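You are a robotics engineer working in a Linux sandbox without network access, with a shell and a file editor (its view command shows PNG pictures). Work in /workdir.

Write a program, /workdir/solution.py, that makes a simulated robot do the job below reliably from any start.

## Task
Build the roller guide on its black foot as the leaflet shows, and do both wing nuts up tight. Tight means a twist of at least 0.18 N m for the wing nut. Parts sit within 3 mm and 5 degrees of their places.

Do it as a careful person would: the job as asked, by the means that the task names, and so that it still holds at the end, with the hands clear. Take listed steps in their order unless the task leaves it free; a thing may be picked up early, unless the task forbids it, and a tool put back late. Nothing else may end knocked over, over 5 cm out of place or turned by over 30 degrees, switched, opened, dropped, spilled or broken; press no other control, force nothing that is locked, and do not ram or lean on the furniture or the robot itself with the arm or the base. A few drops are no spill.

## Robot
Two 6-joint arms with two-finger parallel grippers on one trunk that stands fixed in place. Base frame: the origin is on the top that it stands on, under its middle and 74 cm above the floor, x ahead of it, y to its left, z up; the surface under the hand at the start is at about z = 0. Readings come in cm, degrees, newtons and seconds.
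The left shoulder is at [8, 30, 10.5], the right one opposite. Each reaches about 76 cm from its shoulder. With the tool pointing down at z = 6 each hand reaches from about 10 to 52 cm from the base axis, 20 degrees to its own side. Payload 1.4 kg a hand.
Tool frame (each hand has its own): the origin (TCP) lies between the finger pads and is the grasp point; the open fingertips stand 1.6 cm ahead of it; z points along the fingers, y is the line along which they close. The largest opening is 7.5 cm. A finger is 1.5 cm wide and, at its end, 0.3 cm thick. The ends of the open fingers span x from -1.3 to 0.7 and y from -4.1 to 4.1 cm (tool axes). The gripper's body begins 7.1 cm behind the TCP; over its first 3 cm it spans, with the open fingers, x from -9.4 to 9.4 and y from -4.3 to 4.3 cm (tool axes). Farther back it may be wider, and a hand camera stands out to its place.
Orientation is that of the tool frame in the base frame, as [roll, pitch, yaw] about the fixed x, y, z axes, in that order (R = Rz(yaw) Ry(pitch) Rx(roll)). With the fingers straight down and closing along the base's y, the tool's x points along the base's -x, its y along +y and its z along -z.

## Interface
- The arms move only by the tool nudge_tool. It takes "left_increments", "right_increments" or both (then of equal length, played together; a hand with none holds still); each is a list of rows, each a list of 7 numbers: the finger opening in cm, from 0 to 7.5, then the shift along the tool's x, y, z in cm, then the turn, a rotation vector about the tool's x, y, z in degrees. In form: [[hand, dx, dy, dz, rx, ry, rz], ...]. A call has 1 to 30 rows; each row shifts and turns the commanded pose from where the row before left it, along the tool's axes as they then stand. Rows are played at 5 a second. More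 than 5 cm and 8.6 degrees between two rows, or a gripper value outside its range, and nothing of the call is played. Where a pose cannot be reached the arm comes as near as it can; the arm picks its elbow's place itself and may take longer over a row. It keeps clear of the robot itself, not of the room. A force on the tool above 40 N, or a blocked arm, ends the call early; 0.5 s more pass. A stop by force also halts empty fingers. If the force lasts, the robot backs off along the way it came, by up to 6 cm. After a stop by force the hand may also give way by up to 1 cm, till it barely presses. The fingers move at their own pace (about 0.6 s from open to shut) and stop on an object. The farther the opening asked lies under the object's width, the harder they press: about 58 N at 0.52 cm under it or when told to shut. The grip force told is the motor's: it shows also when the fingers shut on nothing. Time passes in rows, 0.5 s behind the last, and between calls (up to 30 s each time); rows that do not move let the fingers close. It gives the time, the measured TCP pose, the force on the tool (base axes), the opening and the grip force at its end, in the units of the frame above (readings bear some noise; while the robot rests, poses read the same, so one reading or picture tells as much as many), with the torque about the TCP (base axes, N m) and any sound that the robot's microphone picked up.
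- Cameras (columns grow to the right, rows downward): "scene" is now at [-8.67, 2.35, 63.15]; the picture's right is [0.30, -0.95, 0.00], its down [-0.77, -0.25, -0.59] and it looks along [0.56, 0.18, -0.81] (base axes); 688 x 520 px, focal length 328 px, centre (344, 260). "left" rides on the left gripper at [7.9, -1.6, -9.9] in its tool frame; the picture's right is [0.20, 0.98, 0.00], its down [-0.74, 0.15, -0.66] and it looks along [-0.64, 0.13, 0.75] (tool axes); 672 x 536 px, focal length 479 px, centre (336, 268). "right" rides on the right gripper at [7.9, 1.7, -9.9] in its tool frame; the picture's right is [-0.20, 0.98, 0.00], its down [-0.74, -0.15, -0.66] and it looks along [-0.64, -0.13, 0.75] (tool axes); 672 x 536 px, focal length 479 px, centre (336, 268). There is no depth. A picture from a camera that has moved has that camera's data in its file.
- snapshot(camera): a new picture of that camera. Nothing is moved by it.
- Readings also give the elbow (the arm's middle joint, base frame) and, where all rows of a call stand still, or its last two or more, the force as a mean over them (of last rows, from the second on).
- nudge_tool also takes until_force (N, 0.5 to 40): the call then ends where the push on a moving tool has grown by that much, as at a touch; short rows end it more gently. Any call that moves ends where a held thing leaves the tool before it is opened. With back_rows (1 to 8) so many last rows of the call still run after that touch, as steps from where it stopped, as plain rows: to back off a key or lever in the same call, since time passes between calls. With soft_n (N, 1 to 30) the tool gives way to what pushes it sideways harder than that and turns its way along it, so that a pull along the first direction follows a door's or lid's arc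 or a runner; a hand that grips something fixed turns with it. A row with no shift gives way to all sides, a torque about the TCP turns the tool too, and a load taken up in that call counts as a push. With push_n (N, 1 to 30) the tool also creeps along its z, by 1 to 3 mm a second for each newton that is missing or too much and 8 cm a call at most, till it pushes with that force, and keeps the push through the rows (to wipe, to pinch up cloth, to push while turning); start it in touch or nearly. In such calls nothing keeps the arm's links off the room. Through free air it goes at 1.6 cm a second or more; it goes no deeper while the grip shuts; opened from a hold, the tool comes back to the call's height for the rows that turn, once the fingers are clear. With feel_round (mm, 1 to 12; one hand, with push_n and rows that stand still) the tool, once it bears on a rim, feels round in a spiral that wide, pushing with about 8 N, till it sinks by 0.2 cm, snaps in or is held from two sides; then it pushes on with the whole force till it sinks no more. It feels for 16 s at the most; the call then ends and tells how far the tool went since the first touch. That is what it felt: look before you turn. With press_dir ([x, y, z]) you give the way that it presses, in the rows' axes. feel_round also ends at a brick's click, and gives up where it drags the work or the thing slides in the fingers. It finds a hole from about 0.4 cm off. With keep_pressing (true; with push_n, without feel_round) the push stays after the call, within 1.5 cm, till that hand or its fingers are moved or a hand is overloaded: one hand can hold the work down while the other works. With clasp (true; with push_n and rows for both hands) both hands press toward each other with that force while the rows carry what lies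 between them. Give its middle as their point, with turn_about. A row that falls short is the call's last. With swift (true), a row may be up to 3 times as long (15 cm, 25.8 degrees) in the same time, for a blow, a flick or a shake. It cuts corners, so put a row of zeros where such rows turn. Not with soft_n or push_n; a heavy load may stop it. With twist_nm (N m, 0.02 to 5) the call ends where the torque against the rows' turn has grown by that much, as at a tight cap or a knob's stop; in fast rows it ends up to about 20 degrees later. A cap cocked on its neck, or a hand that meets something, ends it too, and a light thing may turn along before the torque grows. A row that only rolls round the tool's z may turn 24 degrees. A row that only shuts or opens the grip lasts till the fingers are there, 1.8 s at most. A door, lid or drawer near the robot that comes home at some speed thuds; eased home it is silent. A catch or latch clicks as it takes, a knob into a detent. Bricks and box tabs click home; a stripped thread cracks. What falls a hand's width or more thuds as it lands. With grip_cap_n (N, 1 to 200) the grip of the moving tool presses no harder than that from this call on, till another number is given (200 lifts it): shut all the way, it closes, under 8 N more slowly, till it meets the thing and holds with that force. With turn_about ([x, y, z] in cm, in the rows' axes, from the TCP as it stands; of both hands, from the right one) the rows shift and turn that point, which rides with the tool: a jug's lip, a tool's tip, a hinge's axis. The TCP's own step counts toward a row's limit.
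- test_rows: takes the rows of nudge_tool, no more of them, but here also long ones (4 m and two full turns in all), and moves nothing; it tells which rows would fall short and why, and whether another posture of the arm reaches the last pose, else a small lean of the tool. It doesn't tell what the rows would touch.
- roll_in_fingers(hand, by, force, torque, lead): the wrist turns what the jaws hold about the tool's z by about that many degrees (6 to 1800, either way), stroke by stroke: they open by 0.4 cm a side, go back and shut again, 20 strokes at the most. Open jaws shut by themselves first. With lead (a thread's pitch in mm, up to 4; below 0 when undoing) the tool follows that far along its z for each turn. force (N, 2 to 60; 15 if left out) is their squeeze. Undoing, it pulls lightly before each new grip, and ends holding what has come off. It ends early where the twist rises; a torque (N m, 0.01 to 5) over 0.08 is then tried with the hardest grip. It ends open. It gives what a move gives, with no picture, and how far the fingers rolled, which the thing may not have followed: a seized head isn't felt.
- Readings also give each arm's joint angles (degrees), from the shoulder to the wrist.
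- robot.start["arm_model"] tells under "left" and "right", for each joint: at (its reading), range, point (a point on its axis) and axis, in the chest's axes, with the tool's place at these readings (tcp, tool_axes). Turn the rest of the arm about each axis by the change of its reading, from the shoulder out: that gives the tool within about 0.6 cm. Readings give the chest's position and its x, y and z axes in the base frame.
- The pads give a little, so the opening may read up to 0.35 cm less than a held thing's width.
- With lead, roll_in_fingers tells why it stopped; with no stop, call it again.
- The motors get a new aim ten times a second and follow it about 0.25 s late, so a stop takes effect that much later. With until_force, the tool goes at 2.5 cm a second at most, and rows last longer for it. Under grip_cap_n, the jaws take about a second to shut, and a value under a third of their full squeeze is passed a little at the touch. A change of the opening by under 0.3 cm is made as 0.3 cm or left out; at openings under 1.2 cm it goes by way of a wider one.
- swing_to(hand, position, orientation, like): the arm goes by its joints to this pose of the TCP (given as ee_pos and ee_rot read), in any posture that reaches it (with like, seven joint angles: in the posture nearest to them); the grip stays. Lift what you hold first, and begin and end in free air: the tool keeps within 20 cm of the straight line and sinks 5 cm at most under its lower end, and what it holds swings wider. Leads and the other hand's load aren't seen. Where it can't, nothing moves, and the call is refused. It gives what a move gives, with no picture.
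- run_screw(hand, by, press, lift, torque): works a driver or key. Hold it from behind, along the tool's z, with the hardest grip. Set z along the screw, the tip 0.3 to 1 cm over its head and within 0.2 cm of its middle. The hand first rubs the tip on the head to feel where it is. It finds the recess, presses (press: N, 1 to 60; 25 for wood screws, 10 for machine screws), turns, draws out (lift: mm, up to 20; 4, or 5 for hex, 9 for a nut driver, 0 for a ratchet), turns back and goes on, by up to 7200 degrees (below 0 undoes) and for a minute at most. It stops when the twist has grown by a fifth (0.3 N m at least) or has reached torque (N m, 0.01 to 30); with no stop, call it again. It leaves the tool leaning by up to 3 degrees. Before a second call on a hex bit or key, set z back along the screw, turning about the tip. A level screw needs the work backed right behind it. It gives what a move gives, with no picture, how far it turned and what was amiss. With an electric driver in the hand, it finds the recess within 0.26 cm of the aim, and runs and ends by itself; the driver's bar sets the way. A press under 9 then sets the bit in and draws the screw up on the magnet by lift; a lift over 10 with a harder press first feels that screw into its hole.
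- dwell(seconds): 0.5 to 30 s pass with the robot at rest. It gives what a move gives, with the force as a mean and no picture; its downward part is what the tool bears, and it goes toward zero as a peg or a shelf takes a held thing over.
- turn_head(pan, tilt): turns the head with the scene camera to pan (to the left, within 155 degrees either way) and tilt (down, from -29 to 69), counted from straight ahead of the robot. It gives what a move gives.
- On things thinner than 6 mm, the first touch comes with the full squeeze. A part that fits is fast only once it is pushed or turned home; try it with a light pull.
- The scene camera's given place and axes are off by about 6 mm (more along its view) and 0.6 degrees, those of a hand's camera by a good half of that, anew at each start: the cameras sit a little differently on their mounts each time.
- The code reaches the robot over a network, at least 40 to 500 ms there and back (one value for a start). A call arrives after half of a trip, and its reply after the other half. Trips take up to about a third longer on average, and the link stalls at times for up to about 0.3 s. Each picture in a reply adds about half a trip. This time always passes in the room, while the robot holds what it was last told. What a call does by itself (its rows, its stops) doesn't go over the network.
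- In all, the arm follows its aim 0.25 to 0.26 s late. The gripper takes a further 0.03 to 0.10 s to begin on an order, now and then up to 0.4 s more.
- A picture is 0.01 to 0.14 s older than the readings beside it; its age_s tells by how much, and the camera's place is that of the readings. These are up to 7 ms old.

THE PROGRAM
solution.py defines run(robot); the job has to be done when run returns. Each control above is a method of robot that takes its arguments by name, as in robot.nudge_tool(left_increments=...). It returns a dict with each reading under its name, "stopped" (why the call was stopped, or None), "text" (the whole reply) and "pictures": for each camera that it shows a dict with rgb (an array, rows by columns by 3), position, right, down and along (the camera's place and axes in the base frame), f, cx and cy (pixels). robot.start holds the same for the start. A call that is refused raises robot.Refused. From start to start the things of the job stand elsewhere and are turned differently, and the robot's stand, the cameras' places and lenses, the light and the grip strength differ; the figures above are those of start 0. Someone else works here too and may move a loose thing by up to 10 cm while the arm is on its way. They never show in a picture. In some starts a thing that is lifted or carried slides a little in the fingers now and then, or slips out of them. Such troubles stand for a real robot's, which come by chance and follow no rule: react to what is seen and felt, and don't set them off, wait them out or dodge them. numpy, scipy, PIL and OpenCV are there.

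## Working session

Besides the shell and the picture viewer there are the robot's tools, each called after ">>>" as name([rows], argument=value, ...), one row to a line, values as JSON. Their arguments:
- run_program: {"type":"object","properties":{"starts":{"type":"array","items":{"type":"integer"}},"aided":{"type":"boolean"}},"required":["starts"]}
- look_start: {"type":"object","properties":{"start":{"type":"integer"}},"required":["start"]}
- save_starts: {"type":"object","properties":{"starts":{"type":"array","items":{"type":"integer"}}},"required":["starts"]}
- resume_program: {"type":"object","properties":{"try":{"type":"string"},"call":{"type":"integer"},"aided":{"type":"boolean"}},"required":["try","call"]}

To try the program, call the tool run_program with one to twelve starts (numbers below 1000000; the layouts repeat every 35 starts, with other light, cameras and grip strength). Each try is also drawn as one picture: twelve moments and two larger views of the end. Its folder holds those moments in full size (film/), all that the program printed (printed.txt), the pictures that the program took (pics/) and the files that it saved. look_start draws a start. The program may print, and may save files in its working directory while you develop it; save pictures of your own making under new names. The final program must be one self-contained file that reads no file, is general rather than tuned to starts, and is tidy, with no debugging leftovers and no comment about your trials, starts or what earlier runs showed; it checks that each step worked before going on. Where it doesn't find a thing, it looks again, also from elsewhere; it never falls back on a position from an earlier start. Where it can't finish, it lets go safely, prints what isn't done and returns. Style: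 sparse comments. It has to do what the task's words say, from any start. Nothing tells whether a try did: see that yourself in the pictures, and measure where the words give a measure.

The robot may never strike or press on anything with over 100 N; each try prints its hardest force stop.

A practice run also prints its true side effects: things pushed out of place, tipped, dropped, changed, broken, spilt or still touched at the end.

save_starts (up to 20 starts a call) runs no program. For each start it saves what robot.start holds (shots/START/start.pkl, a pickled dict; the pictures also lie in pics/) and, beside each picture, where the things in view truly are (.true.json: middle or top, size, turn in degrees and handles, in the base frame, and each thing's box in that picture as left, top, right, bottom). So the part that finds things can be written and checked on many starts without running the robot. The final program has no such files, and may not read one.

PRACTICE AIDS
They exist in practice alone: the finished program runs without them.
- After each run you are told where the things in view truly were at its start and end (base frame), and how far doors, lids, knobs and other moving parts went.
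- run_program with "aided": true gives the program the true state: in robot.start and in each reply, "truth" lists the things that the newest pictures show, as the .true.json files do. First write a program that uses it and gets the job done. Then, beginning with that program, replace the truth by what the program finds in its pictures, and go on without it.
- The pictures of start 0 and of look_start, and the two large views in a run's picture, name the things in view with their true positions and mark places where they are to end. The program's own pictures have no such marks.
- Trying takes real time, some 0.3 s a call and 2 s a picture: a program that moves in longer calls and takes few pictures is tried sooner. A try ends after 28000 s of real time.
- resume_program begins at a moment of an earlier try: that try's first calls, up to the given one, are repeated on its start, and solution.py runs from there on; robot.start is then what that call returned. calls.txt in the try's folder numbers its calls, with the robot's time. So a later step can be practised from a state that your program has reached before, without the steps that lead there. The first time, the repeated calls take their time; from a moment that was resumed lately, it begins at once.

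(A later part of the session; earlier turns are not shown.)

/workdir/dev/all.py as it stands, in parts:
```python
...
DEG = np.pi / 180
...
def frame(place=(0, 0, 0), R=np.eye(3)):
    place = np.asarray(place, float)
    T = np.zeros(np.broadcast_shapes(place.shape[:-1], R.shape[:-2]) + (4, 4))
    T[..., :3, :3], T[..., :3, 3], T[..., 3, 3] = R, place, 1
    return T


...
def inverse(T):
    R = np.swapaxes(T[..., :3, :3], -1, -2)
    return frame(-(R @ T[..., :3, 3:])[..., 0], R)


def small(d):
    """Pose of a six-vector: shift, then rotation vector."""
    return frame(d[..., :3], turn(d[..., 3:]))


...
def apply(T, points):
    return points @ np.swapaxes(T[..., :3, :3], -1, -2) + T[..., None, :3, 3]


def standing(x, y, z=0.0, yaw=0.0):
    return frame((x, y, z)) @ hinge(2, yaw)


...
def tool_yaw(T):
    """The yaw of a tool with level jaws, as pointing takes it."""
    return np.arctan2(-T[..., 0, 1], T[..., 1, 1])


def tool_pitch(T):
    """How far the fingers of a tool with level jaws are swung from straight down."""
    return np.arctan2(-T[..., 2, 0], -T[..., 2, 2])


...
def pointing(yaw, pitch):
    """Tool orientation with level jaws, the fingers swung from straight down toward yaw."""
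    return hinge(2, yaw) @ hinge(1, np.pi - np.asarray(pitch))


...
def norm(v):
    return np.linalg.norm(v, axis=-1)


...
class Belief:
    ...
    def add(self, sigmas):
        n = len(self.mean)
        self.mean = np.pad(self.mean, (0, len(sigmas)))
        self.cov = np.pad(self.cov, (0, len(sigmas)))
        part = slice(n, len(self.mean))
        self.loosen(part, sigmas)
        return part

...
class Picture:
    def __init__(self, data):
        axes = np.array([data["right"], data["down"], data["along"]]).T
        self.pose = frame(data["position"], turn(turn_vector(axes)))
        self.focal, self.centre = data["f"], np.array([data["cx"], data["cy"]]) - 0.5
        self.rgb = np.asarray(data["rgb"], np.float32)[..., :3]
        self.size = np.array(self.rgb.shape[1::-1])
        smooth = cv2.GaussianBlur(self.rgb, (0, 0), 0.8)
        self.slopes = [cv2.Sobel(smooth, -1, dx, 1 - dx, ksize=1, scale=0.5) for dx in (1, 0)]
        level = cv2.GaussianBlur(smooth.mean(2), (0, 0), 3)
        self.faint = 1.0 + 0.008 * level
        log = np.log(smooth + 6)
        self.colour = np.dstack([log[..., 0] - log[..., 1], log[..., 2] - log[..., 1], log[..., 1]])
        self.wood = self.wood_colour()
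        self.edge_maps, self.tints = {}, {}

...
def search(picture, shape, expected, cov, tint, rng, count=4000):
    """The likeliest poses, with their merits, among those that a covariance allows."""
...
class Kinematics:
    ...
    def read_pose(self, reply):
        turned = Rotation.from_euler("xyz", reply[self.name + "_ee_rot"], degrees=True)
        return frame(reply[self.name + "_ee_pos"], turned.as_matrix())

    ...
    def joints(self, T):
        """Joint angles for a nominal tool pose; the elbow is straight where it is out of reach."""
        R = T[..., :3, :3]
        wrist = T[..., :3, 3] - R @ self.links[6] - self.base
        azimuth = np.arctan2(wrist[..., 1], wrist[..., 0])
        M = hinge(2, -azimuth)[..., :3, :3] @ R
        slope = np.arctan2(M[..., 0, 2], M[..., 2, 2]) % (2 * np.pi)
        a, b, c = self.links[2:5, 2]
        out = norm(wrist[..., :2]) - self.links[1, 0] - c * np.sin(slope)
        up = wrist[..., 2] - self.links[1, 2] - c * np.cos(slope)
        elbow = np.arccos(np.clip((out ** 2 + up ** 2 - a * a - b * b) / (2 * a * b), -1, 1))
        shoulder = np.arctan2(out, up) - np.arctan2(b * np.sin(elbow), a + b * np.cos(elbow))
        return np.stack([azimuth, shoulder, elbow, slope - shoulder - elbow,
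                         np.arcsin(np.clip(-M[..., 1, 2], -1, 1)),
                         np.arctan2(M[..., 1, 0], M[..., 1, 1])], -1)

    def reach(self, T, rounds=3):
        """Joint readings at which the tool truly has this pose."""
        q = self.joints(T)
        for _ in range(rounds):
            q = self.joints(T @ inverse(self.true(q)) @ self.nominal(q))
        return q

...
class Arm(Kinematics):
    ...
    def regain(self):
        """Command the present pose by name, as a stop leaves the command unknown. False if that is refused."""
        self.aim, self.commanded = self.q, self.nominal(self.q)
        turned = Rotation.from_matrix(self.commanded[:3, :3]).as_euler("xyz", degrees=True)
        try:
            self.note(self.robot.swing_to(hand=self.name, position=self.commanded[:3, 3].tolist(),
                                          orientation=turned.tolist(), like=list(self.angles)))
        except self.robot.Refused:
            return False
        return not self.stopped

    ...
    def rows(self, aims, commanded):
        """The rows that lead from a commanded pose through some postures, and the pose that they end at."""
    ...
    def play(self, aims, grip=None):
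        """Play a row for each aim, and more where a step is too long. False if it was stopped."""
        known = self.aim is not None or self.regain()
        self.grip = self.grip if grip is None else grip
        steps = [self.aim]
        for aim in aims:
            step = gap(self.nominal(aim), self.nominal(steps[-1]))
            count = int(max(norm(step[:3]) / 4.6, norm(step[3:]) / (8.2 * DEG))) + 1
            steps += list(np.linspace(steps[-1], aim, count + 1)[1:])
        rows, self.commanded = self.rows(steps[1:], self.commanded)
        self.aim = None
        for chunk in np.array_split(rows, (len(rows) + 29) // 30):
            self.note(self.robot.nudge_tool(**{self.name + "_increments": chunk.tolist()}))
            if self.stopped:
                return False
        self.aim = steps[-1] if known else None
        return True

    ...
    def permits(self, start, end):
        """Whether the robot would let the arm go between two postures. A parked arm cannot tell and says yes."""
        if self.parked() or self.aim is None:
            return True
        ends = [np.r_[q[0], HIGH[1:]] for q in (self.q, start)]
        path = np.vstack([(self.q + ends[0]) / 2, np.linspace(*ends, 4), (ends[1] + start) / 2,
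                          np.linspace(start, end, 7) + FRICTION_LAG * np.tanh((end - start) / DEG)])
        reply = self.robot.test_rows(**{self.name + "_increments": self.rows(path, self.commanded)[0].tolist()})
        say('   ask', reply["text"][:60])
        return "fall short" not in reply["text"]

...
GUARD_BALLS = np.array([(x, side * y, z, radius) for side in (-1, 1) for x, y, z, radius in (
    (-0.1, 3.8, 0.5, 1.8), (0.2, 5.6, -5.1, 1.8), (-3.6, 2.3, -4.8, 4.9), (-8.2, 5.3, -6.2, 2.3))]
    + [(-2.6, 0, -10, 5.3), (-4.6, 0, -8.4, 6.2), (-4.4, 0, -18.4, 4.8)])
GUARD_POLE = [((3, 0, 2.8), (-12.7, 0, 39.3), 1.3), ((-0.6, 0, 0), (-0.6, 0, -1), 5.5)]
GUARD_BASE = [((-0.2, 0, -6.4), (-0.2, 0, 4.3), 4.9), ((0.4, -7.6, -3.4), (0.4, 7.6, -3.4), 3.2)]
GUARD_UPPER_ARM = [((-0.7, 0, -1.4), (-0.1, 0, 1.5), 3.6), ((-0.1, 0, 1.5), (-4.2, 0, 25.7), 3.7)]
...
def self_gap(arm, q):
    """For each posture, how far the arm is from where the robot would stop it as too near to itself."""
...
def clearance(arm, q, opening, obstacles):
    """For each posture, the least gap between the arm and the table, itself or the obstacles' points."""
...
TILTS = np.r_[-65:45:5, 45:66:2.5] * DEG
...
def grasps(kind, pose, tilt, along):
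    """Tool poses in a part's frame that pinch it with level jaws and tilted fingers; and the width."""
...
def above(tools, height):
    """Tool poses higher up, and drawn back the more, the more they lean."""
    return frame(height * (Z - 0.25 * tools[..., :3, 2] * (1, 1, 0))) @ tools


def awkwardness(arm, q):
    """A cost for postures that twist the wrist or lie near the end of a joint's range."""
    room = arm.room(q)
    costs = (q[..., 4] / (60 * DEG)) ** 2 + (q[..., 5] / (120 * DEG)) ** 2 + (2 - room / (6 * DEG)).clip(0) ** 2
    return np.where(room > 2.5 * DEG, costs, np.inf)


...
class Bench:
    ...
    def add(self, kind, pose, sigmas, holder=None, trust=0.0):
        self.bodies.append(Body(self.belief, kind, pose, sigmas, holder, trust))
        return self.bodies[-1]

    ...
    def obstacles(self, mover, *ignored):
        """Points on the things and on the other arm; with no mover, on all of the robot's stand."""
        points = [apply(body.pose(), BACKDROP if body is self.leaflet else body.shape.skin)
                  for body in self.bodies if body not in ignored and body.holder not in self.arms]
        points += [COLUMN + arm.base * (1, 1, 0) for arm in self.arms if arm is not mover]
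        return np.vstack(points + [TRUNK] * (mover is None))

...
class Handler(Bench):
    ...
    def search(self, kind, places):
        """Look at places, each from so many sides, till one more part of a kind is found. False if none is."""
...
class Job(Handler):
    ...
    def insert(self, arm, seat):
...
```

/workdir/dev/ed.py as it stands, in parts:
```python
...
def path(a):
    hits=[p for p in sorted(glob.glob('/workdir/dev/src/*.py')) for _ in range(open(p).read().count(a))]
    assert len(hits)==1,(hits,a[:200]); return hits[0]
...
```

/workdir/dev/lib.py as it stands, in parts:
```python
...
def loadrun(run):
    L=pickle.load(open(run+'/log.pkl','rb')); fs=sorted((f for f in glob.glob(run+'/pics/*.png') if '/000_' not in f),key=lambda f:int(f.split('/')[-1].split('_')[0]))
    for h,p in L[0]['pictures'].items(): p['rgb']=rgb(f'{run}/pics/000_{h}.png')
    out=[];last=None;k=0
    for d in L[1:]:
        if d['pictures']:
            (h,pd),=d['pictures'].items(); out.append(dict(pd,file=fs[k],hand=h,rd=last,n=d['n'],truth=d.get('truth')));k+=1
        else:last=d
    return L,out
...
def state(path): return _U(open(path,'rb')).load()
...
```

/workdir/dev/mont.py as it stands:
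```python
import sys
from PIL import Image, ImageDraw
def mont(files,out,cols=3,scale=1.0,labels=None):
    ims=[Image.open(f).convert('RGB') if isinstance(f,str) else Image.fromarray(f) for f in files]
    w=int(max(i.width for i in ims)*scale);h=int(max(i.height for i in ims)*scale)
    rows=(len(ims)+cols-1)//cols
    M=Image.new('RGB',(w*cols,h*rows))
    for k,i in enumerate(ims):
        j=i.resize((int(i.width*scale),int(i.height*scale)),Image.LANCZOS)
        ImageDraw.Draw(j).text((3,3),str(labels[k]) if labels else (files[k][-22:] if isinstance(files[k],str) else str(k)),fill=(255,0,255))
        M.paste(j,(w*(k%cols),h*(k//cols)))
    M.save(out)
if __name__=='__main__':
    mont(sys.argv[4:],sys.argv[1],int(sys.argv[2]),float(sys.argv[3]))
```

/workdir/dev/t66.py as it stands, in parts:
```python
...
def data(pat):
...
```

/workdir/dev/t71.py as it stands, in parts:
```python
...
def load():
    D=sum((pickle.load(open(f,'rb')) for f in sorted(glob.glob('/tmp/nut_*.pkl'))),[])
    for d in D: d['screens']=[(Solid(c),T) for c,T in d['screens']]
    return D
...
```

```bash
cd /workdir/dev; export OMP_NUM_THREADS=1; grep -A400 "^216 " ../runs/035_start47/say.txt | awk '$1<=335' | grep -v "see " | cut -c1-110 | uniq -c -f2 | head -50; ls ../runs/035_start47/state*; cat > /tmp/q3.py <<'E'
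import sys; sys.path.insert(0,'/workdir/dev')
from lib import *
j=state('/workdir/runs/035_start47/state192.pkl')
P=standing(10.16,20.5)
for arm in j.arms:
    ob=j.obstacles(arm); rows=[]
    for tilt in TILTS:
        holds,w=grasps('bush',P,tilt,0); tools=P@holds
        q=arm.reach(np.stack([tools,above(tools,2),above(tools,5)],1)); c=awkwardness(arm,q).max(1)
        for k in np.flatnonzero(c<20):
            sg=self_gap(arm,q[k]); 
            if sg.min()>-1.2:
                rows.append((clearance(arm,q[k],w+1.6,ob).min(),tilt/DEG,tool_yaw(tools[k])/DEG,c[k],*sg,*(q[k,0]/DEG)))
    print(arm.name,arm.shyness); print(np.array(sorted(rows,reverse=True)[:14]).round(1))
E
python /tmp/q3.py
```

```text
      1 216  412 survey lea(66,-2)3.0 foo(30,5)3.0 bus(30,5)3.0 bus(29,2)3.0 was(29,2)3.0 was(31,9)3.0 was(30,5)3.0 ax
      1 219  428 spotted roller [41.339 16.823  1.3  ] 0.83
      1 219  428 spotted nut [25.787  0.441  2.44 ] 0.69
      1 223  434 spotted rail [27.616  6.365  0.6  ] 0.80
      1 223  434 spotted spacer [28.023 -1.839  2.25 ] 0.50
      1 223  434 spotted nut [25.565 -0.863  2.44 ] 0.57
      1 223  434 spotted spacer [32.314  1.646  2.25 ] 0.62
      1 223  434 spotted axle [33.879  2.002  0.4  ] 0.48
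      1 225  442 spotted roller [41.335 17.044  1.3  ] 0.88
      1 227  446 spotted nut [27.009  9.313  2.44 ] 0.46
      1 227  446 spotted axle [31.199 14.522  0.4  ] 0.55
      1 229  449 spotted roller [15.634 -8.299  1.3  ] 0.86
      1 229  449 spotted spacer [24.309  3.584  0.65 ] 0.68
      1 229  449 spotted nut [24.081  0.469  0.84 ] 0.65
      1 231  452 spotted roller [41.254 16.83   1.3  ] 0.84
      1 231  452 spotted nut [48.615 11.674  0.84 ] 0.78
      1 233  455 spotted nut [48.73  11.582  0.84 ] 0.80
      1 235  459 spotted bush [10.185 20.512  1.4  ] 0.72
      8 236  459    ask every row is in reach
      1 243  459 plan bush [10.163 20.496  1.4  ] left cost 10.0 tilt 30 goal [30.733  8.692  4.017]
      1 245  473    rival 0 True 0.78 against 0.79
      6 246  473    ask left hand would fall short: row 8, 9, 10, 11, 12, 13 (row 8:
      2 252  473    ask left hand would fall short: row 9, 10, 11, 12, 13 (row 9: th
      5 254  473    ask left hand would fall short: row 10, 11, 12, 13 (row 10: the 
      1 259  473    ask left hand would fall short: row 11, 12, 13 (row 11: the arm 
      1 260  473    ask left hand would fall short: row 11, 12 (row 11: the arm woul
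      1 261  473    ask every row is in reach
      4 262  473    ask left hand would fall short: row 8, 9, 10, 11, 12, 13 (row 8:
      3 266  473    ask left hand would fall short: row 10, 11, 12, 13 (row 10: the 
      1 269  473    ask left hand would fall short: row 11, 12 (row 11: the arm woul
      2 270  473    ask left hand would fall short: row 10, 11, 12, 13 (row 10: the 
      1 272  473    ask left hand would fall short: row 11, 12 (row 11: the arm woul
      2 273  473    ask left hand would fall short: row 10, 11, 12, 13 (row 10: the 
      1 275  473    ask left hand would fall short: row 11, 12 (row 11: the arm woul
      2 276  473    ask every row is in reach
      2 278  473    ask left hand would fall short: row 10, 11, 12, 13 (row 10: the 
      1 280  473    ask left hand would fall short: row 11, 12 (row 11: the arm woul
      2 281  473    ask left hand would fall short: row 10, 11, 12, 13 (row 10: the 
      1 283  473    ask left hand would fall short: row 11, 12 (row 11: the arm woul
      2 284  473    ask left hand would fall short: row 10, 11, 12, 13 (row 10: the 
      1 286  473    ask left hand would fall short: row 11, 12 (row 11: the arm woul
      1 287  473    ask every row is in reach
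      2 288  473    ask left hand would fall short: row 10, 11, 12, 13 (row 10: the 
      1 290  473    ask left hand would fall short: row 11, 12 (row 11: the arm woul
      2 291  473    ask left hand would fall short: row 10, 11, 12, 13 (row 10: the 
      1 293  473    ask left hand would fall short: row 11, 12 (row 11: the arm woul
      2 294  473    ask left hand would fall short: row 10, 11, 12, 13 (row 10: the 
      1 296  473    ask left hand would fall short: row 11, 12 (row 11: the arm woul
      1 296  473 replan right cost 12.7 tilt 35 goal [30.728  8.686  4.014]
      1 315  568    rival 0 True 0.79 against 0.79
../runs/035_start47/state048.pkl
../runs/035_start47/state069.pkl
../runs/035_start47/state090.pkl
../runs/035_start47/state110.pkl
../runs/035_start47/state128.pkl
../runs/035_start47/state147.pkl
../runs/035_start47/state166.pkl
../runs/035_start47/state192.pkl
left 0.5
[[  0.6 -35.  -30.    1.7   0.6   1.    2.6 -46.4  15.1 115.2  85.1   9.7 -13.4]
 [  0.5 -30.  -30.    1.    0.5   0.9   2.4 -47.1   9.8 117.8  82.8   9.  -14.8]
 [  0.5 -25.  -30.    0.5   0.5   0.8   2.3 -47.9   4.3 120.3  80.8   8.1 -16.3]
 [  0.4 -20.  -30.    0.2   0.4   0.7   2.2 -49.   -1.3 122.7  78.9   7.1 -18. ]
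 [  0.4 -15.  -30.    0.    0.4   0.6   2.1 -50.2  -7.  125.2  77.2   5.9 -19.7]
 [  0.3 -35.  -45.    2.1   0.3   0.7   2.3 -54.8  16.6 113.1  86.3   6.1  -7.9]
 [  0.3 -10.  -30.    0.    0.3   0.5   1.9 -51.7 -12.8 127.7  75.7   4.6 -21.7]
 [  0.3 -30.  -45.    1.2   0.3   0.6   2.1 -55.2  11.3 115.8  83.8   5.6  -8.7]
 [  0.3  -5.  -30.    0.    0.3   0.4   1.6 -53.6 -18.7 130.   74.4   2.9 -23.8]
 [  0.2   0.  -30.    0.    0.2   0.3   1.3 -55.8 -24.7 132.3  73.4   1.  -26.3]
 [  0.2 -25.  -45.    0.6   0.2   0.5   2.  -55.6   5.8 118.4  81.6   5.1  -9.6]
 [  0.1   5.  -30.    0.1   0.2   0.1   0.9 -58.7 -30.7 134.5  72.7  -1.4 -29.1]
 [  0.1 -20.  -45.    0.2   0.1   0.4   1.9 -56.2   0.3 121.1  79.4   4.6 -10.6]
 [  0.1 -15.  -45.    0.    0.1   0.3   1.8 -56.9  -5.5 123.8  77.5   3.9 -11.6]]
right 0.5
[[  0.5 -35.  -30.    1.    0.5   0.7   2.   69.6  47.7  59.7  65.9 -34.4 101.7]
 [  0.5 -40.  -30.    1.1   0.5   0.8   2.3  68.4  48.   61.4  63.6 -39.5 100.9]
 [  0.5 -30.  -30.    1.    0.5   0.6   1.9  71.   47.5  57.3  68.9 -29.4 102.6]
 [  0.4 -45.  -30.    1.2   0.5   0.9   2.5  67.3  48.5  63.   61.2 -44.5 100.3]
 [  0.4  50.  150.    1.    0.4   0.9   2.4  73.3  44.3  57.6  62.8 -48.2 -69.8]
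 [  0.3  52.5 150.    1.1   0.4   1.    2.7  72.6  44.   59.1  61.1 -50.7 -69.9]
 [  0.1  47.5 150.    0.9   0.1   0.8   2.1  74.1  44.6  56.2  64.3 -45.7 -69.6]
 [ -0.1 -50.  -30.    1.4   0.5   1.1   2.9  66.4  49.   64.1  59.3 -49.6  99.9]
 [ -0.1  45.  150.    0.9  -0.1   0.8   1.8  74.9  45.1  54.7  65.8 -43.1 -69.4]
 [ -0.1 -25.  -30.    0.9   0.5   0.6   1.9  72.4  47.7  54.6  72.1 -24.4 103.7]
 [ -0.2 -20.  -30.    0.9  -0.1   0.5   1.8  73.9  48.2  51.4  75.4 -19.4 104.8]
 [ -0.4  52.5 135.    0.7  -0.4   0.2   2.2  73.9  34.1  77.9  35.8 -44.  -47.8]
 [ -0.4  55.  150.    1.2   0.4   1.    2.8  71.8  43.9  60.6  59.3 -53.3 -70. ]
 [ -0.4  55.  135.    0.8  -0.4   0.3   2.2  73.2  33.7  80.2  32.2 -46.2 -47. ]]
```

```bash
cd /workdir/dev; export OMP_NUM_THREADS=1; cat > /tmp/q4.py <<'E'
import sys,re; sys.path.insert(0,'/workdir/dev')
from lib import *
run='/workdir/runs/035_start47'
L=pickle.load(open(run+'/log.pkl','rb')); j=state(run+'/state192.pkl')
A={a.name:a for a in j.arms}; C={a.name:a.commanded for a in j.arms}; U=np.repeat([1,DEG],3); D=[]
for a in j.arms: a.shyness=0
for d in L[193:]:
    for h in A:
        rows=d['kw'].get(h+'_increments')
        if d['call']=='swing_to' and d['kw']['hand']==h: C[h]=frame(d['kw']['position'],Rotation.from_euler('xyz',d['kw']['orientation'],degrees=True).as_matrix())
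        if rows is None or C[h] is None: continue
        T=C[h]; P=[]
        for r in rows: T=T@small(np.array(r[1:])*U); P.append(T)
        q=A[h].joints(np.array(P)); g=self_gap(A[h],q)
        if d['call']=='nudge_tool':
            C[h]=T
            if any('out of reach' in k for k in d): print(d['n'],'BLOCK',g.round(1),[ (k,d[k]) for k in d if 'out of reach' in k]); C={k:None for k in C}
        else:
            m=re.search(r'fall short: row ([\d, ]+)',d['text']); bad=[int(x)-1 for x in m.group(1).replace(' ','').split(',') if x] if m else []
            for k in range(6,len(q)):
                D.append((h,k in bad,g[k],q[k],P[k],d['n']))
                if k in bad: break
            if d['n'] in (246,260,316): print(d['text'][:600])
pickle.dump(D,open('/tmp/D47.pkl','wb'))
for h in A:
    for lo in np.arange(-1,2.2,.2):
        s=[x for x in D if x[0]==h and lo<=x[2]<lo+.2]; print(h,'%.1f'%lo,len(s),sum(x[1] for x in s))
print(j.arms[0].base)
E
python /tmp/q4.py
```

```text
left hand would fall short: row 8, 9, 10, 11, 12, 13 (row 8: the arm would meet the robot's body; short by 0.7 cm and 0.0 degrees; no clear posture reaches the last pose from here; it does with the tool turned by [15.0, 26.0, 0.0] degrees about the base axes)
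left hand would fall short: row 11, 12 (row 11: the arm would meet the robot's body; short by 0.5 cm and 0.0 degrees; another posture of the arm reaches the last pose)
every row is in reach
451 BLOCK [2.7 2.2 1.8 1.2 0.5 0.4 0.6 0.6 0.6 0.6] [('left hand out of reach, approached as far as the arm can', "row 5 (row 5: the arm would meet the robot's body; short by 0.5 cm and 0.0 degrees)")]
799 BLOCK [2.6 2.2 1.8 1.3 0.5 0.4 0.6 0.6 0.6 0.6] [('left hand out of reach, approached as far as the arm can', "row 5 (row 5: the arm would meet the robot's body; short by 0.5 cm and 1.0 degrees)")]
left -1.0 0 0
left -0.8 0 0
left -0.6 0 0
left -0.4 0 0
left -0.2 0 0
left -0.0 0 0
left 0.2 0 0
left 0.4 5 0
left 0.6 29 13
left 0.8 60 45
left 1.0 172 136
left 1.2 215 81
left 1.4 278 139
left 1.6 230 66
left 1.8 205 0
left 2.0 243 0
right -1.0 0 0
right -0.8 0 0
right -0.6 0 0
right -0.4 0 0
right -0.2 0 0
right -0.0 0 0
right 0.2 0 0
right 0.4 0 0
right 0.6 0 0
right 0.8 0 0
right 1.0 0 0
right 1.2 2 0
right 1.4 7 0
right 1.6 15 0
right 1.8 18 0
right 2.0 13 0
[ 6.   30.01  6.41]
```

```bash
cd /workdir/dev; export OMP_NUM_THREADS=1; cat > /tmp/q5.py <<'E'
import sys,re; sys.path.insert(0,'/workdir/dev')
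from lib import *
D=pickle.load(open('/tmp/D47.pkl','rb')); j=state('/workdir/runs/035_start47/state192.pkl'); arm=j.arms[0]
def parts(q):
    def nearest(points, radii, capsules):
        gaps = []
        for a, b, radius in capsules:
            span, off = np.subtract(b, a), points - a
            gaps.append(norm(off - np.clip(off @ span / (span @ span), 0, 1)[..., None] * span) - radius - radii)
        return np.array(gaps)
    chain, camera = arm.chain(q), arm.nominal_mount[:3, 3] * (1.1, 1.2, 1.08)
    balls = np.concatenate([apply(chain[6], np.vstack([GUARD_BALLS[:, :3], camera])), apply(chain[4], np.array([(-7.7, 0, 1.9)]))], -2)
    radii = np.r_[GUARD_BALLS[:, 3], 2.2, 3.3]
    return np.vstack([nearest(balls - arm.base, radii, GUARD_BASE),nearest(apply(inverse(chain[1]), balls), radii, GUARD_UPPER_ARM)])
last={}
for x in D:
    if x[0]=='left': last[x[5]]=x
seen=set()
for n,x in last.items():
    G=parts(x[3]); k=np.unravel_index(G.argmin(),G.shape); key=(x[1],round(tool_pitch(x[4])/DEG/5)*5,round(tool_yaw(x[4])/DEG/15)*15)
    if key in seen: continue
    seen.add(key); print(n,key,x[4][:3,3].round(1),'%.2f'%G.min(),k,G.min(1).round(1),G.argmin(1))
E
python /tmp/q5.py | sort -t'(' -k2 | head -70; ls *.py | tr '\n' ' '; grep -l GUARD_ t*.py x*.py g*.py 2>/dev/null
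```

```text
238 (False, -10, -30) [10.1 20.   2.6] 0.64 (np.int64(1), np.int64(4)) [2.4 0.6 2.6 2.6] [ 4  4  5 11]
239 (False, -15, -30) [10.2 19.9  2.6] 0.67 (np.int64(1), np.int64(4)) [2.5 0.7 3.2 2.9] [ 4  4 11 11]
240 (False, -20, -30) [10.3 19.9  2.6] 0.71 (np.int64(1), np.int64(4)) [2.5 0.7 3.7 3.1] [ 4  4 11 11]
241 (False, -25, -30) [10.3 19.8  2.6] 0.76 (np.int64(1), np.int64(4)) [2.6 0.8 4.2 3.5] [ 4  4 11 11]
242 (False, -30, -30) [10.4 19.7  2.6] 0.80 (np.int64(1), np.int64(4)) [2.7 0.8 4.8 3.8] [ 4  4 11 11]
243 (False, -35, -30) [10.5 19.6  2.6] 0.84 (np.int64(1), np.int64(4)) [2.7 0.8 5.5 4.1] [ 4  4 11 11]
261 (False, -35, -45) [10.3 19.6  2.6] 0.53 (np.int64(1), np.int64(0)) [3.6 0.5 4.9 3.3] [ 4  0 11 11]
237 (False, -5, -30) [10.  20.1  2.6] 0.61 (np.int64(1), np.int64(4)) [2.3 0.6 1.9 2.5] [11  4  5 11]
236 (False, 0, -30) [10.  20.1  2.5] 0.59 (np.int64(1), np.int64(4)) [1.8 0.6 1.3 2.4] [ 5  4  5 11]
520 (False, 0, -45) [10.4 -2.9  2.6] 17.37 (np.int64(1), np.int64(11)) [20.7 17.4 19.4 17.9] [11 11 11 11]
277 (False, 0, -60) [10.2 -2.8  2.7] 15.79 (np.int64(1), np.int64(11)) [18.9 15.8 17.6 16. ] [11 11 11 11]
276 (False, 0, -75) [10.1 -2.8  2.7] 14.80 (np.int64(1), np.int64(11)) [17.9 14.8 16.5 14.8] [11 11 11 11]
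416 (False, 0, -90) [10.3 -2.9  2.7] 14.78 (np.int64(1), np.int64(11)) [17.8 14.8 16.4 14.8] [11 11 11 11]
382 (False, 5, -60) [10.3 -2.8  2.6] 14.65 (np.int64(1), np.int64(11)) [18.  14.7 16.8 16. ] [11 11 11 11]
250 (True, -10, -30) [10.3 19.9  6.7] 1.65 (np.int64(1), np.int64(4)) [2.7 1.6 2.6 2.8] [4 4 4 5]
251 (True, -10, -45) [10.3 19.8  6.8] 1.34 (np.int64(1), np.int64(0)) [3.6 1.3 3.6 2.2] [ 4  0  4 11]
252 (True, -15, -30) [10.5 19.8  5.9] 1.35 (np.int64(1), np.int64(4)) [2.8 1.3 3.2 3.3] [4 4 4 5]
253 (True, -15, -45) [10.4 19.7  5.9] 1.07 (np.int64(1), np.int64(0)) [3.8 1.1 3.9 2.3] [ 4  0 11 11]
254 (True, -20, -30) [10.5 19.7  5.1] 1.10 (np.int64(1), np.int64(4)) [2.8 1.1 3.8 3.8] [4 4 4 5]
255 (True, -20, -45) [10.4 19.6  5.1] 0.84 (np.int64(1), np.int64(0)) [3.8 0.8 4.1 2.5] [ 4  0 11 11]
256 (True, -25, -30) [10.6 19.6  5.1] 1.19 (np.int64(1), np.int64(4)) [2.9 1.2 4.  4.1] [ 4  4  4 11]
257 (True, -25, -45) [10.5 19.5  5.1] 0.93 (np.int64(1), np.int64(0)) [3.9 0.9 4.9 3. ] [ 4  0 11 11]
258 (True, -30, -30) [10.7 19.5  5. ] 1.26 (np.int64(1), np.int64(4)) [3.  1.3 4.3 4.3] [ 4  4  4 11]
259 (True, -30, -45) [10.5 19.4  4.2] 0.75 (np.int64(1), np.int64(0)) [3.9 0.7 5.1 3.2] [ 4  0 11 11]
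260 (True, -35, -30) [10.7 19.5  4.2] 1.06 (np.int64(1), np.int64(4)) [3.  1.1 4.8 4.4] [ 4  4  4 11]
467 (True, -35, -45) [10.6 19.3  4.2] 0.86 (np.int64(1), np.int64(0)) [4.  0.9 5.7 3.6] [ 4  0  4 11]
247 (True, -5, -30) [10.2 20.   6.7] 1.54 (np.int64(1), np.int64(4)) [2.5 1.5 2.3 2.3] [4 4 5 5]
248 (True, -5, -45) [10.2 20.   6.7] 1.23 (np.int64(1), np.int64(0)) [3.2 1.2 3.1 1.9] [11  0 11 11]
246 (True, 0, -30) [10.1 20.1  6.7] 1.46 (np.int64(1), np.int64(4)) [2.  1.5 1.7 1.8] [5 4 5 5]
249 (True, 5, -30) [ 9.9 20.2  6.7] 1.08 (np.int64(2), np.int64(5)) [1.4 1.4 1.1 1.3] [5 4 5 5]
all.py cal1.py cal2.py cal3.py cal4.py cal5.py col.py debug.py dry.py ed.py exp2.py exp3.py exp4.py explib.py harness.py kin.py lab.py layouts.py ld.py lib.py lst.py mont.py replay.py res.py stats.py t1.py t10.py t11.py t12.py t13.py t14.py t15.py t16.py t17.py t18.py t19.py t2.py t20.py t21.py t22.py t23.py t24.py t25.py t26.py t27.py t28.py t29.py t3.py t30.py t31.py t32.py t33.py t34.py t35.py t36.py t37.py t38.py t39.py t4.py t40.py t41.py t42.py t43.py t44.py t45.py t46.py t47.py t48.py t49.py t5.py t50.py t51.py t52.py t53.py t54.py t55.py t56.py t57.py t58.py t59.py t6.py t60.py t61.py t62.py t63.py t64.py t65.py t66.py t67.py t68.py t69.py t7.py t70.py t71.py t72.py t73.py t74.py t75.py t76.py t8.py t9.py vis0.py where.py x1.py x10.py x11.py x12.py x2.py x3.py x4.py x5.py x5b.py x5c.py x6.py x7.py x8.py x9.py t65.py
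```

```bash
cd /workdir/dev; export OMP_NUM_THREADS=1; cat > /tmp/q6.py <<'E'
import sys,re; sys.path.insert(0,'/workdir/dev')
from lib import *
run='/workdir/runs/035_start47'
L=pickle.load(open(run+'/log.pkl','rb')); j=state(run+'/state192.pkl')
A={a.name:a for a in j.arms}; U=np.repeat([1,DEG],3); D=[]
for a in j.arms: a.shyness=0
M={}
for d in L[150:]:
    for h in A:
        if h+'_ee_pos' in d: M[h]=A[h].read_pose(d)
        rows=d['kw'].get(h+'_increments')
        if rows is None or d['call']!='test_rows': continue
        T=M[h]; P=[]
        for r in rows: T=T@small(np.array(r[1:])*U); P.append(T)
        q=A[h].joints(np.array(P)); g=self_gap(A[h],q)
        m=re.search(r'fall short: row ([\d, ]+)',d['text']); bad=[int(x)-1 for x in m.group(1).replace(' ','').split(',') if x] if m else []
        for k in range(6,len(q)):
            D.append((h,k in bad,g[k],q[k],P[k],d['n']))
            if k in bad: break
for h in ['left']:
    for lo in np.arange(-1,2.2,.2):
        s=[x for x in D if x[0]==h and lo<=x[2]<lo+.2]; print(h,'%.1f'%lo,len(s),sum(x[1] for x in s))
E
python /tmp/q6.py
```

```text
left -1.0 0 0
left -0.8 0 0
left -0.6 0 0
left -0.4 0 0
left -0.2 0 0
left -0.0 0 0
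left 0.2 0 0
left 0.4 4 0
left 0.6 7 4
left 0.8 104 86
left 1.0 163 101
left 1.2 215 119
left 1.4 267 130
left 1.6 248 40
left 1.8 210 0
left 2.0 210 0
```

```bash
cd /workdir/dev; export OMP_NUM_THREADS=1; cat t65.py | head -70; sed -n 1,60p x11.py | cut -c1-200; ls ../runs | grep -E "02[7-9]|03[0-2]" | tr '\n' ' '
```

```text
from lib import *
job=state('/workdir/runs/026_start12/state280.pkl')
L=pickle.load(open('/workdir/runs/026_start12/log.pkl','rb'))
def parts(arm,q):
    def nearest(points, radii, capsules):
        gaps = []
        for a, b, radius in capsules:
            span, off = np.subtract(b, a), points - a
            gaps.append(norm(off - np.clip(off @ span / (span @ span), 0, 1)[..., None] * span) - radius - radii)
        g=np.array(gaps); return round(g.min(),2),np.unravel_index(g.argmin(),g.shape)
    chain, camera = arm.chain(q), arm.nominal_mount[:3, 3] * (1.1, 1.2, 1.08)
    balls = np.concatenate([apply(chain[6], np.vstack([GUARD_BALLS[:, :3], camera])), apply(chain[4], np.array([(-7.7, 0, 1.9)]))], -2)
    radii = np.r_[GUARD_BALLS[:, 3], 2.2, 3.3]
    return [nearest(balls, radii, GUARD_POLE), nearest(limbs(arm, q)[..., 7:14, :], 4.5, GUARD_POLE),
                   nearest(balls - arm.base, radii, GUARD_BASE), nearest(balls - arm.base * (1, -1, 1), radii, GUARD_BASE),
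                   nearest(apply(inverse(chain[1]), balls), radii, GUARD_UPPER_ARM)]
for n,k in ((251,0),(253,0),(283,0),(289,1),(291,1),(292,1)):
    d=next(d for d in L if d['n']==n); arm=job.arms[k]; q=arm.joints(arm.read_pose(d))
    print(n,q/DEG,parts(arm,q), arm.low/DEG, arm.high/DEG)
part=min(job.stock('bush'),key=lambda b:b.middle()[0]); print(part.middle())
for arm in job.arms:
  print(arm.name,arm.shyness)
  obs=job.obstacles(arm,part)
  for tilt in np.r_[-65:66:5]*DEG:
    holds,width=grasps('bush',part.pose(),tilt,0)
    if not len(holds): continue
    tools=part.pose()@holds
    st=np.stack([tools, above(tools, 2), above(tools, 5)], 1); q=arm.reach(st); aw=awkwardness(arm,q).max(1)
    out=[]
    for k in np.flatnonzero(aw<np.inf):
        sp=clearance(arm,q[k],2.2,obs)+arm.shyness
        if sp.min()>-1: out.append('%d:%s'%(tool_yaw(tools[k])/DEG,sp.round(1)))
    if out: print(' ',round(tilt/DEG),*out)
import re, pickle, time as _t
def run(robot):
    B=Belief(); arms=[Arm(robot,h,B) for h in('left','right')]
    rng=np.random.default_rng(int(robot.start['left_ee_pos'][0]*100)); out=[]
    for a in arms:
        for b in arms: b.swing(np.array([0,-10,80,75,0,0])*DEG)
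        b=arms[a is arms[0]]; b.swing(PARKED*(np.sign(b.base[1]),1,1,1,1,1))
        q0=a.aim; t0=_t.time(); n0=len(out)
        for it in range(40000):
            if len(out)-n0>=(520 if a is arms[0] else 200) or _t.time()-t0>300: break
            place=np.array([rng.uniform(-4,20),rng.uniform(-5,36),rng.uniform(0.3,2.6)])
            tilt=rng.choice([rng.uniform(-15,15),rng.uniform(-55,55)])*DEG; spin=rng.uniform(-180,180)*DEG
            way=np.array([0,0,1.]) if rng.random()<.55 else unit(np.r_[rng.normal(size=2)+(1,0),0]); 
            if not way[2]: place[2]=rng.uniform(0.3,7)
            T=frame(place+np.outer(np.arange(12)[::-1]*.75,way))@pointing(spin,tilt)@frame(-PAD); Q=a.joints(T)
            if a.room(Q).min()<1.5*DEG or norm(gap(a.nominal(Q),T)).max()>.01: continue
            G=self_gap(a,Q)+.5
            if G[0]<1.0 or G.min()>2.5 or G[-4]<-1.5: continue
            up=np.r_[Q[0,0],np.array([-25,78,90,0,0])*DEG]
            P=np.concatenate([a.commanded[None],a.nominal(np.vstack([(q0+up)/2,up,(up+Q[0])/2,Q]))])
            rows=np.c_[np.full(len(P)-1,3),gap(P[1:],P[:-1])/([1]*3+[DEG]*3)]
            try: t=robot.test_rows(**{a.name+'_increments':rows.round(2).tolist()})['text']
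            except robot.Refused as e: say('refused',str(e)[:80]); continue
            C=[P[0]]
            for row in rows.round(2): C.append(C[-1]@small(row[1:]*np.repeat([1,DEG],3)))
            out.append(dict(hand=a.name,op=3,Q=a.joints(np.array(C[4:])),text=t))
    pickle.dump(out,open('guard.pkl','wb')); print(len(out),_t.time()-t0)
027_start12 028_start12 029_start12 030_start12 031_start12 032_start2 032_start5 032_start6 
```

```bash
cd /workdir/dev; export OMP_NUM_THREADS=1; cat > /tmp/q7.py <<'E'
import sys,re; sys.path.insert(0,'/workdir/dev')
from lib import *
import lib
G0=GUARD_BALLS.copy()
D=[]
for run in sorted(glob.glob('/workdir/runs/035_start*')):
    L=pickle.load(open(run+'/log.pkl','rb')); j=state(sorted(glob.glob(run+'/state*'))[0])
    A={a.name:a for a in j.arms}; U=np.repeat([1,DEG],3); M={}; W={}; C={}
    for a in j.arms: a.shyness=0
    for d in L:
        for h in A:
            if h+'_width' in d: W[h]=d[h+'_width']
            rows=d['kw'].get(h+'_increments')
            if d['call']=='swing_to' and d['kw']['hand']==h: C[h]=frame(d['kw']['position'],Rotation.from_euler('xyz',d['kw']['orientation'],degrees=True).as_matrix())
            if rows is None or h not in C: continue
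            T=C[h]; P=[]
            for r in rows: T=T@small(np.array(r[1:])*U); P.append(T)
            if d['call']=='nudge_tool': C[h]=T; continue
            q=A[h].joints(np.array(P))
            m=re.search(r'fall short: row ([\d, ]+)',d['text']); bad=[int(x)-1 for x in m.group(1).replace(' ','').split(',') if x] if m else []
            for k in range(6,len(q)):
                D.append((A[h],k in bad,q[k],W[h]))
                if k in bad: break
print(len(D),np.unique(np.round([x[3] for x in D],1),return_counts=True))
for which in ([],[0],[0,1]):
    g=[]
    for a,b,q,w in D:
        lib.GUARD_BALLS[:]=G0
        for i in which: lib.GUARD_BALLS[i,1]+=(7.5-w)/2; lib.GUARD_BALLS[i+4,1]-=(7.5-w)/2
        g.append(self_gap(a,q))
    g=np.array(g); bad=np.array([x[1] for x in D]); print(which)
    print(' '.join('%.1f:%d/%d'%(lo,bad[(g>=lo)&(g<lo+.2)].sum(),((g>=lo)&(g<lo+.2)).sum()) for lo in np.arange(-1.4,2.2,.2)))
E
python /tmp/q7.py
```

```text
3754 (array([0.6, 1.2, 1.3, 2.2, 2.4, 2.5, 2.7, 2.8, 2.9, 3. , 3.1, 3.7, 3.8, 4. , 4.6, 4.8, 4.9, 7.4, 7.5]), array([  28,    7,    7,   49,   49,   14,   63,   63,   28, 2482,   21,   84,   63,   28,  273,  313,   14,   91,   77]))
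[]
-1.4:0/0 -1.2:0/0 -1.0:0/0 -0.8:0/0 -0.6:0/0 -0.4:0/0 -0.2:0/0 -0.0:1/3 0.2:0/12 0.4:0/31 0.6:13/75 0.8:48/120 1.0:155/236 1.2:81/289 1.4:139/447 1.6:66/449 1.8:0/425 2.0:0/449
[0]
-1.4:0/0 -1.2:0/0 -1.0:0/0 -0.8:0/0 -0.6:0/0 -0.4:0/3 -0.2:13/16 -0.0:129/134 0.2:100/157 0.4:107/220 0.6:85/297 0.8:69/236 1.0:0/240 1.2:0/311 1.4:0/224 1.6:0/279 1.8:0/283 2.0:0/169
[0, 1]
-1.4:0/0 -1.2:0/0 -1.0:0/0 -0.8:0/0 -0.6:0/0 -0.4:0/3 -0.2:13/16 -0.0:129/134 0.2:100/155 0.4:107/221 0.6:85/297 0.8:69/233 1.0:0/241 1.2:0/310 1.4:0/215 1.6:0/268 1.8:0/270 2.0:0/163
```

```bash
cd /workdir/dev; grep -l "guard.pkl" *.py; ls ../runs/*/guard.pkl; cat $(grep -l "guard.pkl" t*.py | tail -1) | cut -c1-220
```

```text
t41.py
t66.py
x11.py
x8.py
x9.py
../runs/023_start2/guard.pkl
../runs/023_start5/guard.pkl
../runs/023_start6/guard.pkl
../runs/023_start9/guard.pkl
../runs/027_start12/guard.pkl
../runs/032_start2/guard.pkl
../runs/032_start5/guard.pkl
../runs/032_start6/guard.pkl
from lib import *
import re,collections
st=start(9); A={h:Kinematics(st,h,Belief()) for h in('left','right')}
def data(pat):
    free,hit=[],[]
    for f in sorted(glob.glob(f'/workdir/runs/{pat}_*/guard.pkl')):
        for d in pickle.load(open(f,'rb')):
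            t=d['text']; Q=d['Q']; m=re.search(r'short: row ([\d, ]+)\(row (\d+): ([^;]*); short by ([\d.]+) cm and ([\d.]+)',t)
            if not m: k=len(Q)
            else:
                k=int(m[2])-4
                if k<=0: continue
                if 'meet' in m[3]:
                    step=norm((A[d['hand']].nominal(Q[k])-A[d['hand']].nominal(Q[k-1]))[:3,3]); s=float(m[4])
                    hit.append((d['hand'],Q[k]+(Q[k-1]-Q[k])*min(s/step,1.3),s/step,float(m[5])))
                k-=1
            free+=[(d['hand'],q) for q in Q[max(k-7,0):k]]
    return free,hit
def gaps(S): 
    G=np.zeros(len(S))
    for h in A:
        i=[k for k,s in enumerate(S) if s[0]==h]; G[i]=self_gap(A[h],np.array([S[k][1] for k in i]))+.5
    return G
if __name__=='__main__':
    for pat in('023','032'):
        free,hit=data(pat); print(len(free),len(hit),'hit',np.percentile(gaps(hit),[1,5,25,50,75,95,99]),'free',np.percentile(gaps(free),[0,.1,1,5]))
    import PIL.ImageDraw as D
    im=Image.new('RGB',(1500,1000),'white'); d=D.Draw(im); G=gaps(hit)
    for k,(i,j) in enumerate(((0,1),(0,2))):
        f=lambda p:(200+750*k+p[i]*20,(850-p[j]*20))
        for S,col in((free,lambda n:(190,210,255)),(hit,lambda n:(255,0,0) if G[n]>.8 else (0,0,0) if G[n]>-.3 else (0,160,0))):
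            for n,s in enumerate(S):
                p=A[s[0]].nominal(s[1])[:3,3]; u=f(p); r=1 if S is free else 2.5; d.ellipse([u[0]-r,u[1]-r,u[0]+r,u[1]+r],fill=col(n))
        for x in range(-5,25,5): d.line([f((x,-5,-5)),f((x,40,40))],fill=(220,220,220)); d.text(f((x,-5,-5)),str(x),fill='black')
        for y in range(-5,45,5): d.line([f((-5,y,y)),f((25,y,y))],fill=(220,220,220)); d.text(f((-7,y,y)),str(y),fill='black')
    im.save('/tmp/g.png')
```

```bash
cd /workdir/dev; export OMP_NUM_THREADS=1; cat > t76.py <<'E'
from t66 import *
from scipy.optimize import minimize
D=[]
for pat in('023','032'):
    free,hit=data(pat)
    D+=[(A[h],0,q,7.5,.3) for h,q in free]+[(A[s[0]],2,s[1],7.5,1) for s in hit]
for run in sorted(glob.glob('/workdir/runs/035_start*')):
    L=pickle.load(open(run+'/log.pkl','rb')); j=state(sorted(glob.glob(run+'/state*'))[0])
    B={a.name:a for a in j.arms}; U=np.repeat([1,DEG],3); W={}; C={}; seen=set()
    for d in L:
        for h in B:
            if h+'_width' in d: W[h]=d[h+'_width']
            rows=d['kw'].get(h+'_increments')
            if d['call']=='swing_to' and d['kw']['hand']==h: C[h]=frame(d['kw']['position'],Rotation.from_euler('xyz',d['kw']['orientation'],degrees=True).as_matrix())
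            if rows is None or h not in C: continue
            T=C[h]; P=[]
            for r in rows: T=T@small(np.array(r[1:])*U); P.append(T)
            q=B[h].joints(np.array(P))
            if d['call']=='nudge_tool':
                C[h]=T
                if not any('out of reach' in k for k in d) and not d['stopped'] and abs(d[h+'_width']-rows[0][0])<.3: D+=[(B[h],0,x,W[h],.3) for x in q[-1:] if self_gap(B[h],x)<3]
                continue
            key=tuple((q[-1]/DEG/2).round())+(round(W[h]),)
            if key in seen: continue
            seen.add(key)
            m=re.search(r'fall short: row ([\d, ]+)',d['text']); bad=[int(x)-1 for x in m.group(1).replace(' ','').split(',') if x] if m else []
            for k in range(6,len(q)):
                if k in bad:
                    s=float(re.search(r'short by ([\d.]+)',d['text'])[1]); step=norm((P[k]-P[k-1])[:3,3])
                    if k>6: D.append((B[h],2,q[k]+(q[k-1]-q[k])*min(s/step,1.3),W[h],1))
                    break
                if k+1 not in bad: D.append((B[h],0,q[k],W[h],.5))
R=[]
for a,b,q,w,wt in D:
    ch=a.chain(q); R.append((ch[6],frame(-a.base)@ch[6],inverse(ch[1])@ch[6],w,b,wt,self_gap(a,q)+a.shyness,frame(-a.base*(1,-1,1))@ch[6]))
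pickle.dump(R,open('guard3.pkl','wb')); print(len(R))
E
python t76.py; cat > t77.py <<'E'
from lib import *
from scipy.optimize import minimize
R=pickle.load(open('guard3.pkl','rb')); R=[r for r in R if r[6]<3.5]
T,TB,TU,W,B,WT,G,TO=(np.array(x) for x in zip(*R))
def nearest(points, radii, capsules):
    gaps = []
    for a, b, radius in capsules:
        span, off = np.subtract(b, a), points - a
        gaps.append(norm(off - np.clip(off @ span / (span @ span), 0, 1)[..., None] * span) - radius - radii)
    return np.min(gaps,0)
def fingers(p,base):
    out=[]
    for x,y,z,r in p:
        P=np.stack([np.c_[np.full(len(W),x),s*(y+W/2),np.full(len(W),z)] for s in(1,-1)],1)
        f=lambda M:np.einsum('nij,nkj->nki',M[:,:3,:3],P)+M[:,None,:3,3]
        out.append(np.min([nearest(f(T),r,GUARD_POLE),nearest(f(TB),r,base),nearest(f(TO),r,base),nearest(f(TU),r,GUARD_UPPER_ARM)],(0,2)))
    return np.min(out,0)
G7=W*0+7.5; W0=W; W=G7; Gf=fingers([(-.1,.05,.5,1.8),(.2,1.85,-5.1,1.8)],GUARD_BASE); W=W0
rest=np.where(Gf<G+1e-6,9,G)
def gapsof(x):
    base=[GUARD_BASE[0],((x[8],-x[9],x[10]),(x[8],x[9],x[10]),x[11])]
    return np.minimum(rest,fingers(x[:8].reshape(2,4),base))
def loss(x):
    g=gapsof(x); e=np.where(B==2,g,np.minimum(g,0)); return (WT*np.log1p((e/.25)**2)).sum()+((x-x0)**2).sum()*.5
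x0=np.array([-.1,.05,.5,1.8,.2,1.85,-5.1,1.8,.4,7.6,-3.4,3.2])
def rep(x):
    g=gapsof(x)
    for nm,s in(('7.5',W>7),('other',W<7)): print(nm,'hit',(s&(B==2)).sum(),np.percentile(g[s&(B==2)],[1,5,25,50,75,95,99]).round(2),'free',np.percentile(g[s&(B==0)],[0,.1,1,5]).round(2))
rep(x0); r=minimize(loss,x0,method='Powell',options=dict(maxfev=3000)); print(r.x.round(2)); rep(r.x)
E
python t77.py
```

```text
29573
7.5 hit 2428 [-0.6  -0.24  0.12  0.32  0.51  0.84  1.13] free [-1.47 -0.7  -0.05  0.44]
other hit 25 [0.34 0.36 0.52 0.79 1.01 1.06 1.1 ] free [-0.3  -0.14  0.38  0.77]
[-0.2  -0.11  0.55  2.28  0.19  1.92 -5.    2.07  0.18  7.21 -3.3   3.48]
7.5 hit 2428 [-0.76 -0.4  -0.08  0.14  0.38  0.72  1.01] free [-1.47 -0.87 -0.22  0.26]
other hit 25 [-0.07 -0.01  0.07  0.24  0.5   0.96  1.06] free [-0.55 -0.42  0.34  0.69]
```

```bash
cd /workdir; for r in runs/03[345]_start*; do echo -n "${r#runs/}:$(grep -c 'ask.*fall short' $r/say.txt)/$(grep -c '  ask' $r/say.txt) "; done; echo; grep -h "route margin" runs/035*/say.txt | head; python - <<'E'
import pickle,glob
for r in sorted(glob.glob('/workdir/runs/0[23]*_start*')):
    try: L=pickle.load(open(r+'/log.pkl','rb'))
    except Exception: continue
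    k=0
    for d in L:
        for key in d:
            if 'out of reach' in key and k<3 and r[-11:-8]>'025': print(r[14:],d['n'],d[key][:130],'| stopped',d['stopped']); k+=1
E
python - <<'E'
import pickle
L=pickle.load(open('/workdir/runs/035_start47/log.pkl','rb')); print(L[451]['text'][:1500])
E
```

```text
033_start11:0/0 033_start13:0/0 033_start27:0/0 033_start28:0/0 033_start29:0/0 033_start31:0/0 033_start47:0/0 033_start50:0/0 033_start52:0/0 033_start56:0/1 033_start6:0/0 033_start68:0/0 034_start28:0/0 034_start50:0/0 034_start52:0/0 035_start11:0/27 035_start13:1/5 035_start27:0/15 035_start28:0/15 035_start29:0/2 035_start31:0/61 035_start47:500/597 035_start50:0/2 035_start52:0/22 035_start56:0/12 035_start6:0/9 035_start68:2/27 
026_start12 253 row 2 (row 2: the arm would meet the robot's body; short by 0.3 cm and 0.0 degrees) | stopped None
026_start12 283 row 2 (row 2: the arm would meet the robot's body; short by 0.7 cm and 0.0 degrees) | stopped None
026_start12 292 row 4 (row 4: the arm would meet the robot's body; short by 0.6 cm and 1.0 degrees) | stopped None
026_start33 247 row 1 (row 1: joint 4 at its end (1 is at the shoulder); short by 0.3 cm and 2.0 degrees) | stopped None
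029_start12 31 row 2 (row 2: the arm would meet the robot's body; short by 0.7 cm and 0.0 degrees) | stopped None
035_start47 451 row 5 (row 5: the arm would meet the robot's body; short by 0.5 cm and 0.0 degrees) | stopped None
035_start47 799 row 5 (row 5: the arm would meet the robot's body; short by 0.5 cm and 1.0 degrees) | stopped None
time: 697.3
left_ee_pos: [10.81, 19.28, 4.83]
left_ee_rot: [-179.9, -36.5, 135.2]
left_contact_force: [-0.1, -0.1, 1.3]
left_wrist_torque: [0.02, 0.04, 0.05]
left_width: 3.04
left_grasp_force: 0.0
left_joint angles: [54.6, 14.2, 0.0, 124.6, 77.2, 84.2, 7.9]
left_elbow: [10.9, 23.1, 36.12]
left hand out of reach, approached as far as the arm can: row 5 (row 5: the arm would meet the robot's body; short by 0.5 cm and 0.0 degrees)
right_ee_pos: [-8.59, -61.42, 21.13]
right_ee_rot: [179.8, 20.5, 65.2]
right_contact_force: [0.7, 1.5, -0.6]
right_wrist_torque: [0.06, -0.03, -0.01]
right_width: 3.02
right_grasp_force: 0.0
right_joint angles: [-115.0, 10.2, 0.0, 73.4, 75.9, 89.7, -0.2]
right_elbow: [3.21, -36.09, 36.51]
left joints allow a turn about the tool's z of: [0.0, -20.0]
chest position: [0.0, 0.01, 10.5]
chest axes: [[1.0, 0.0, 0.0], [0.0, 1.0, 0.0], [0.0, 0.0, 1.0]]
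head pan, tilt: [-75.0, 66.0]
```

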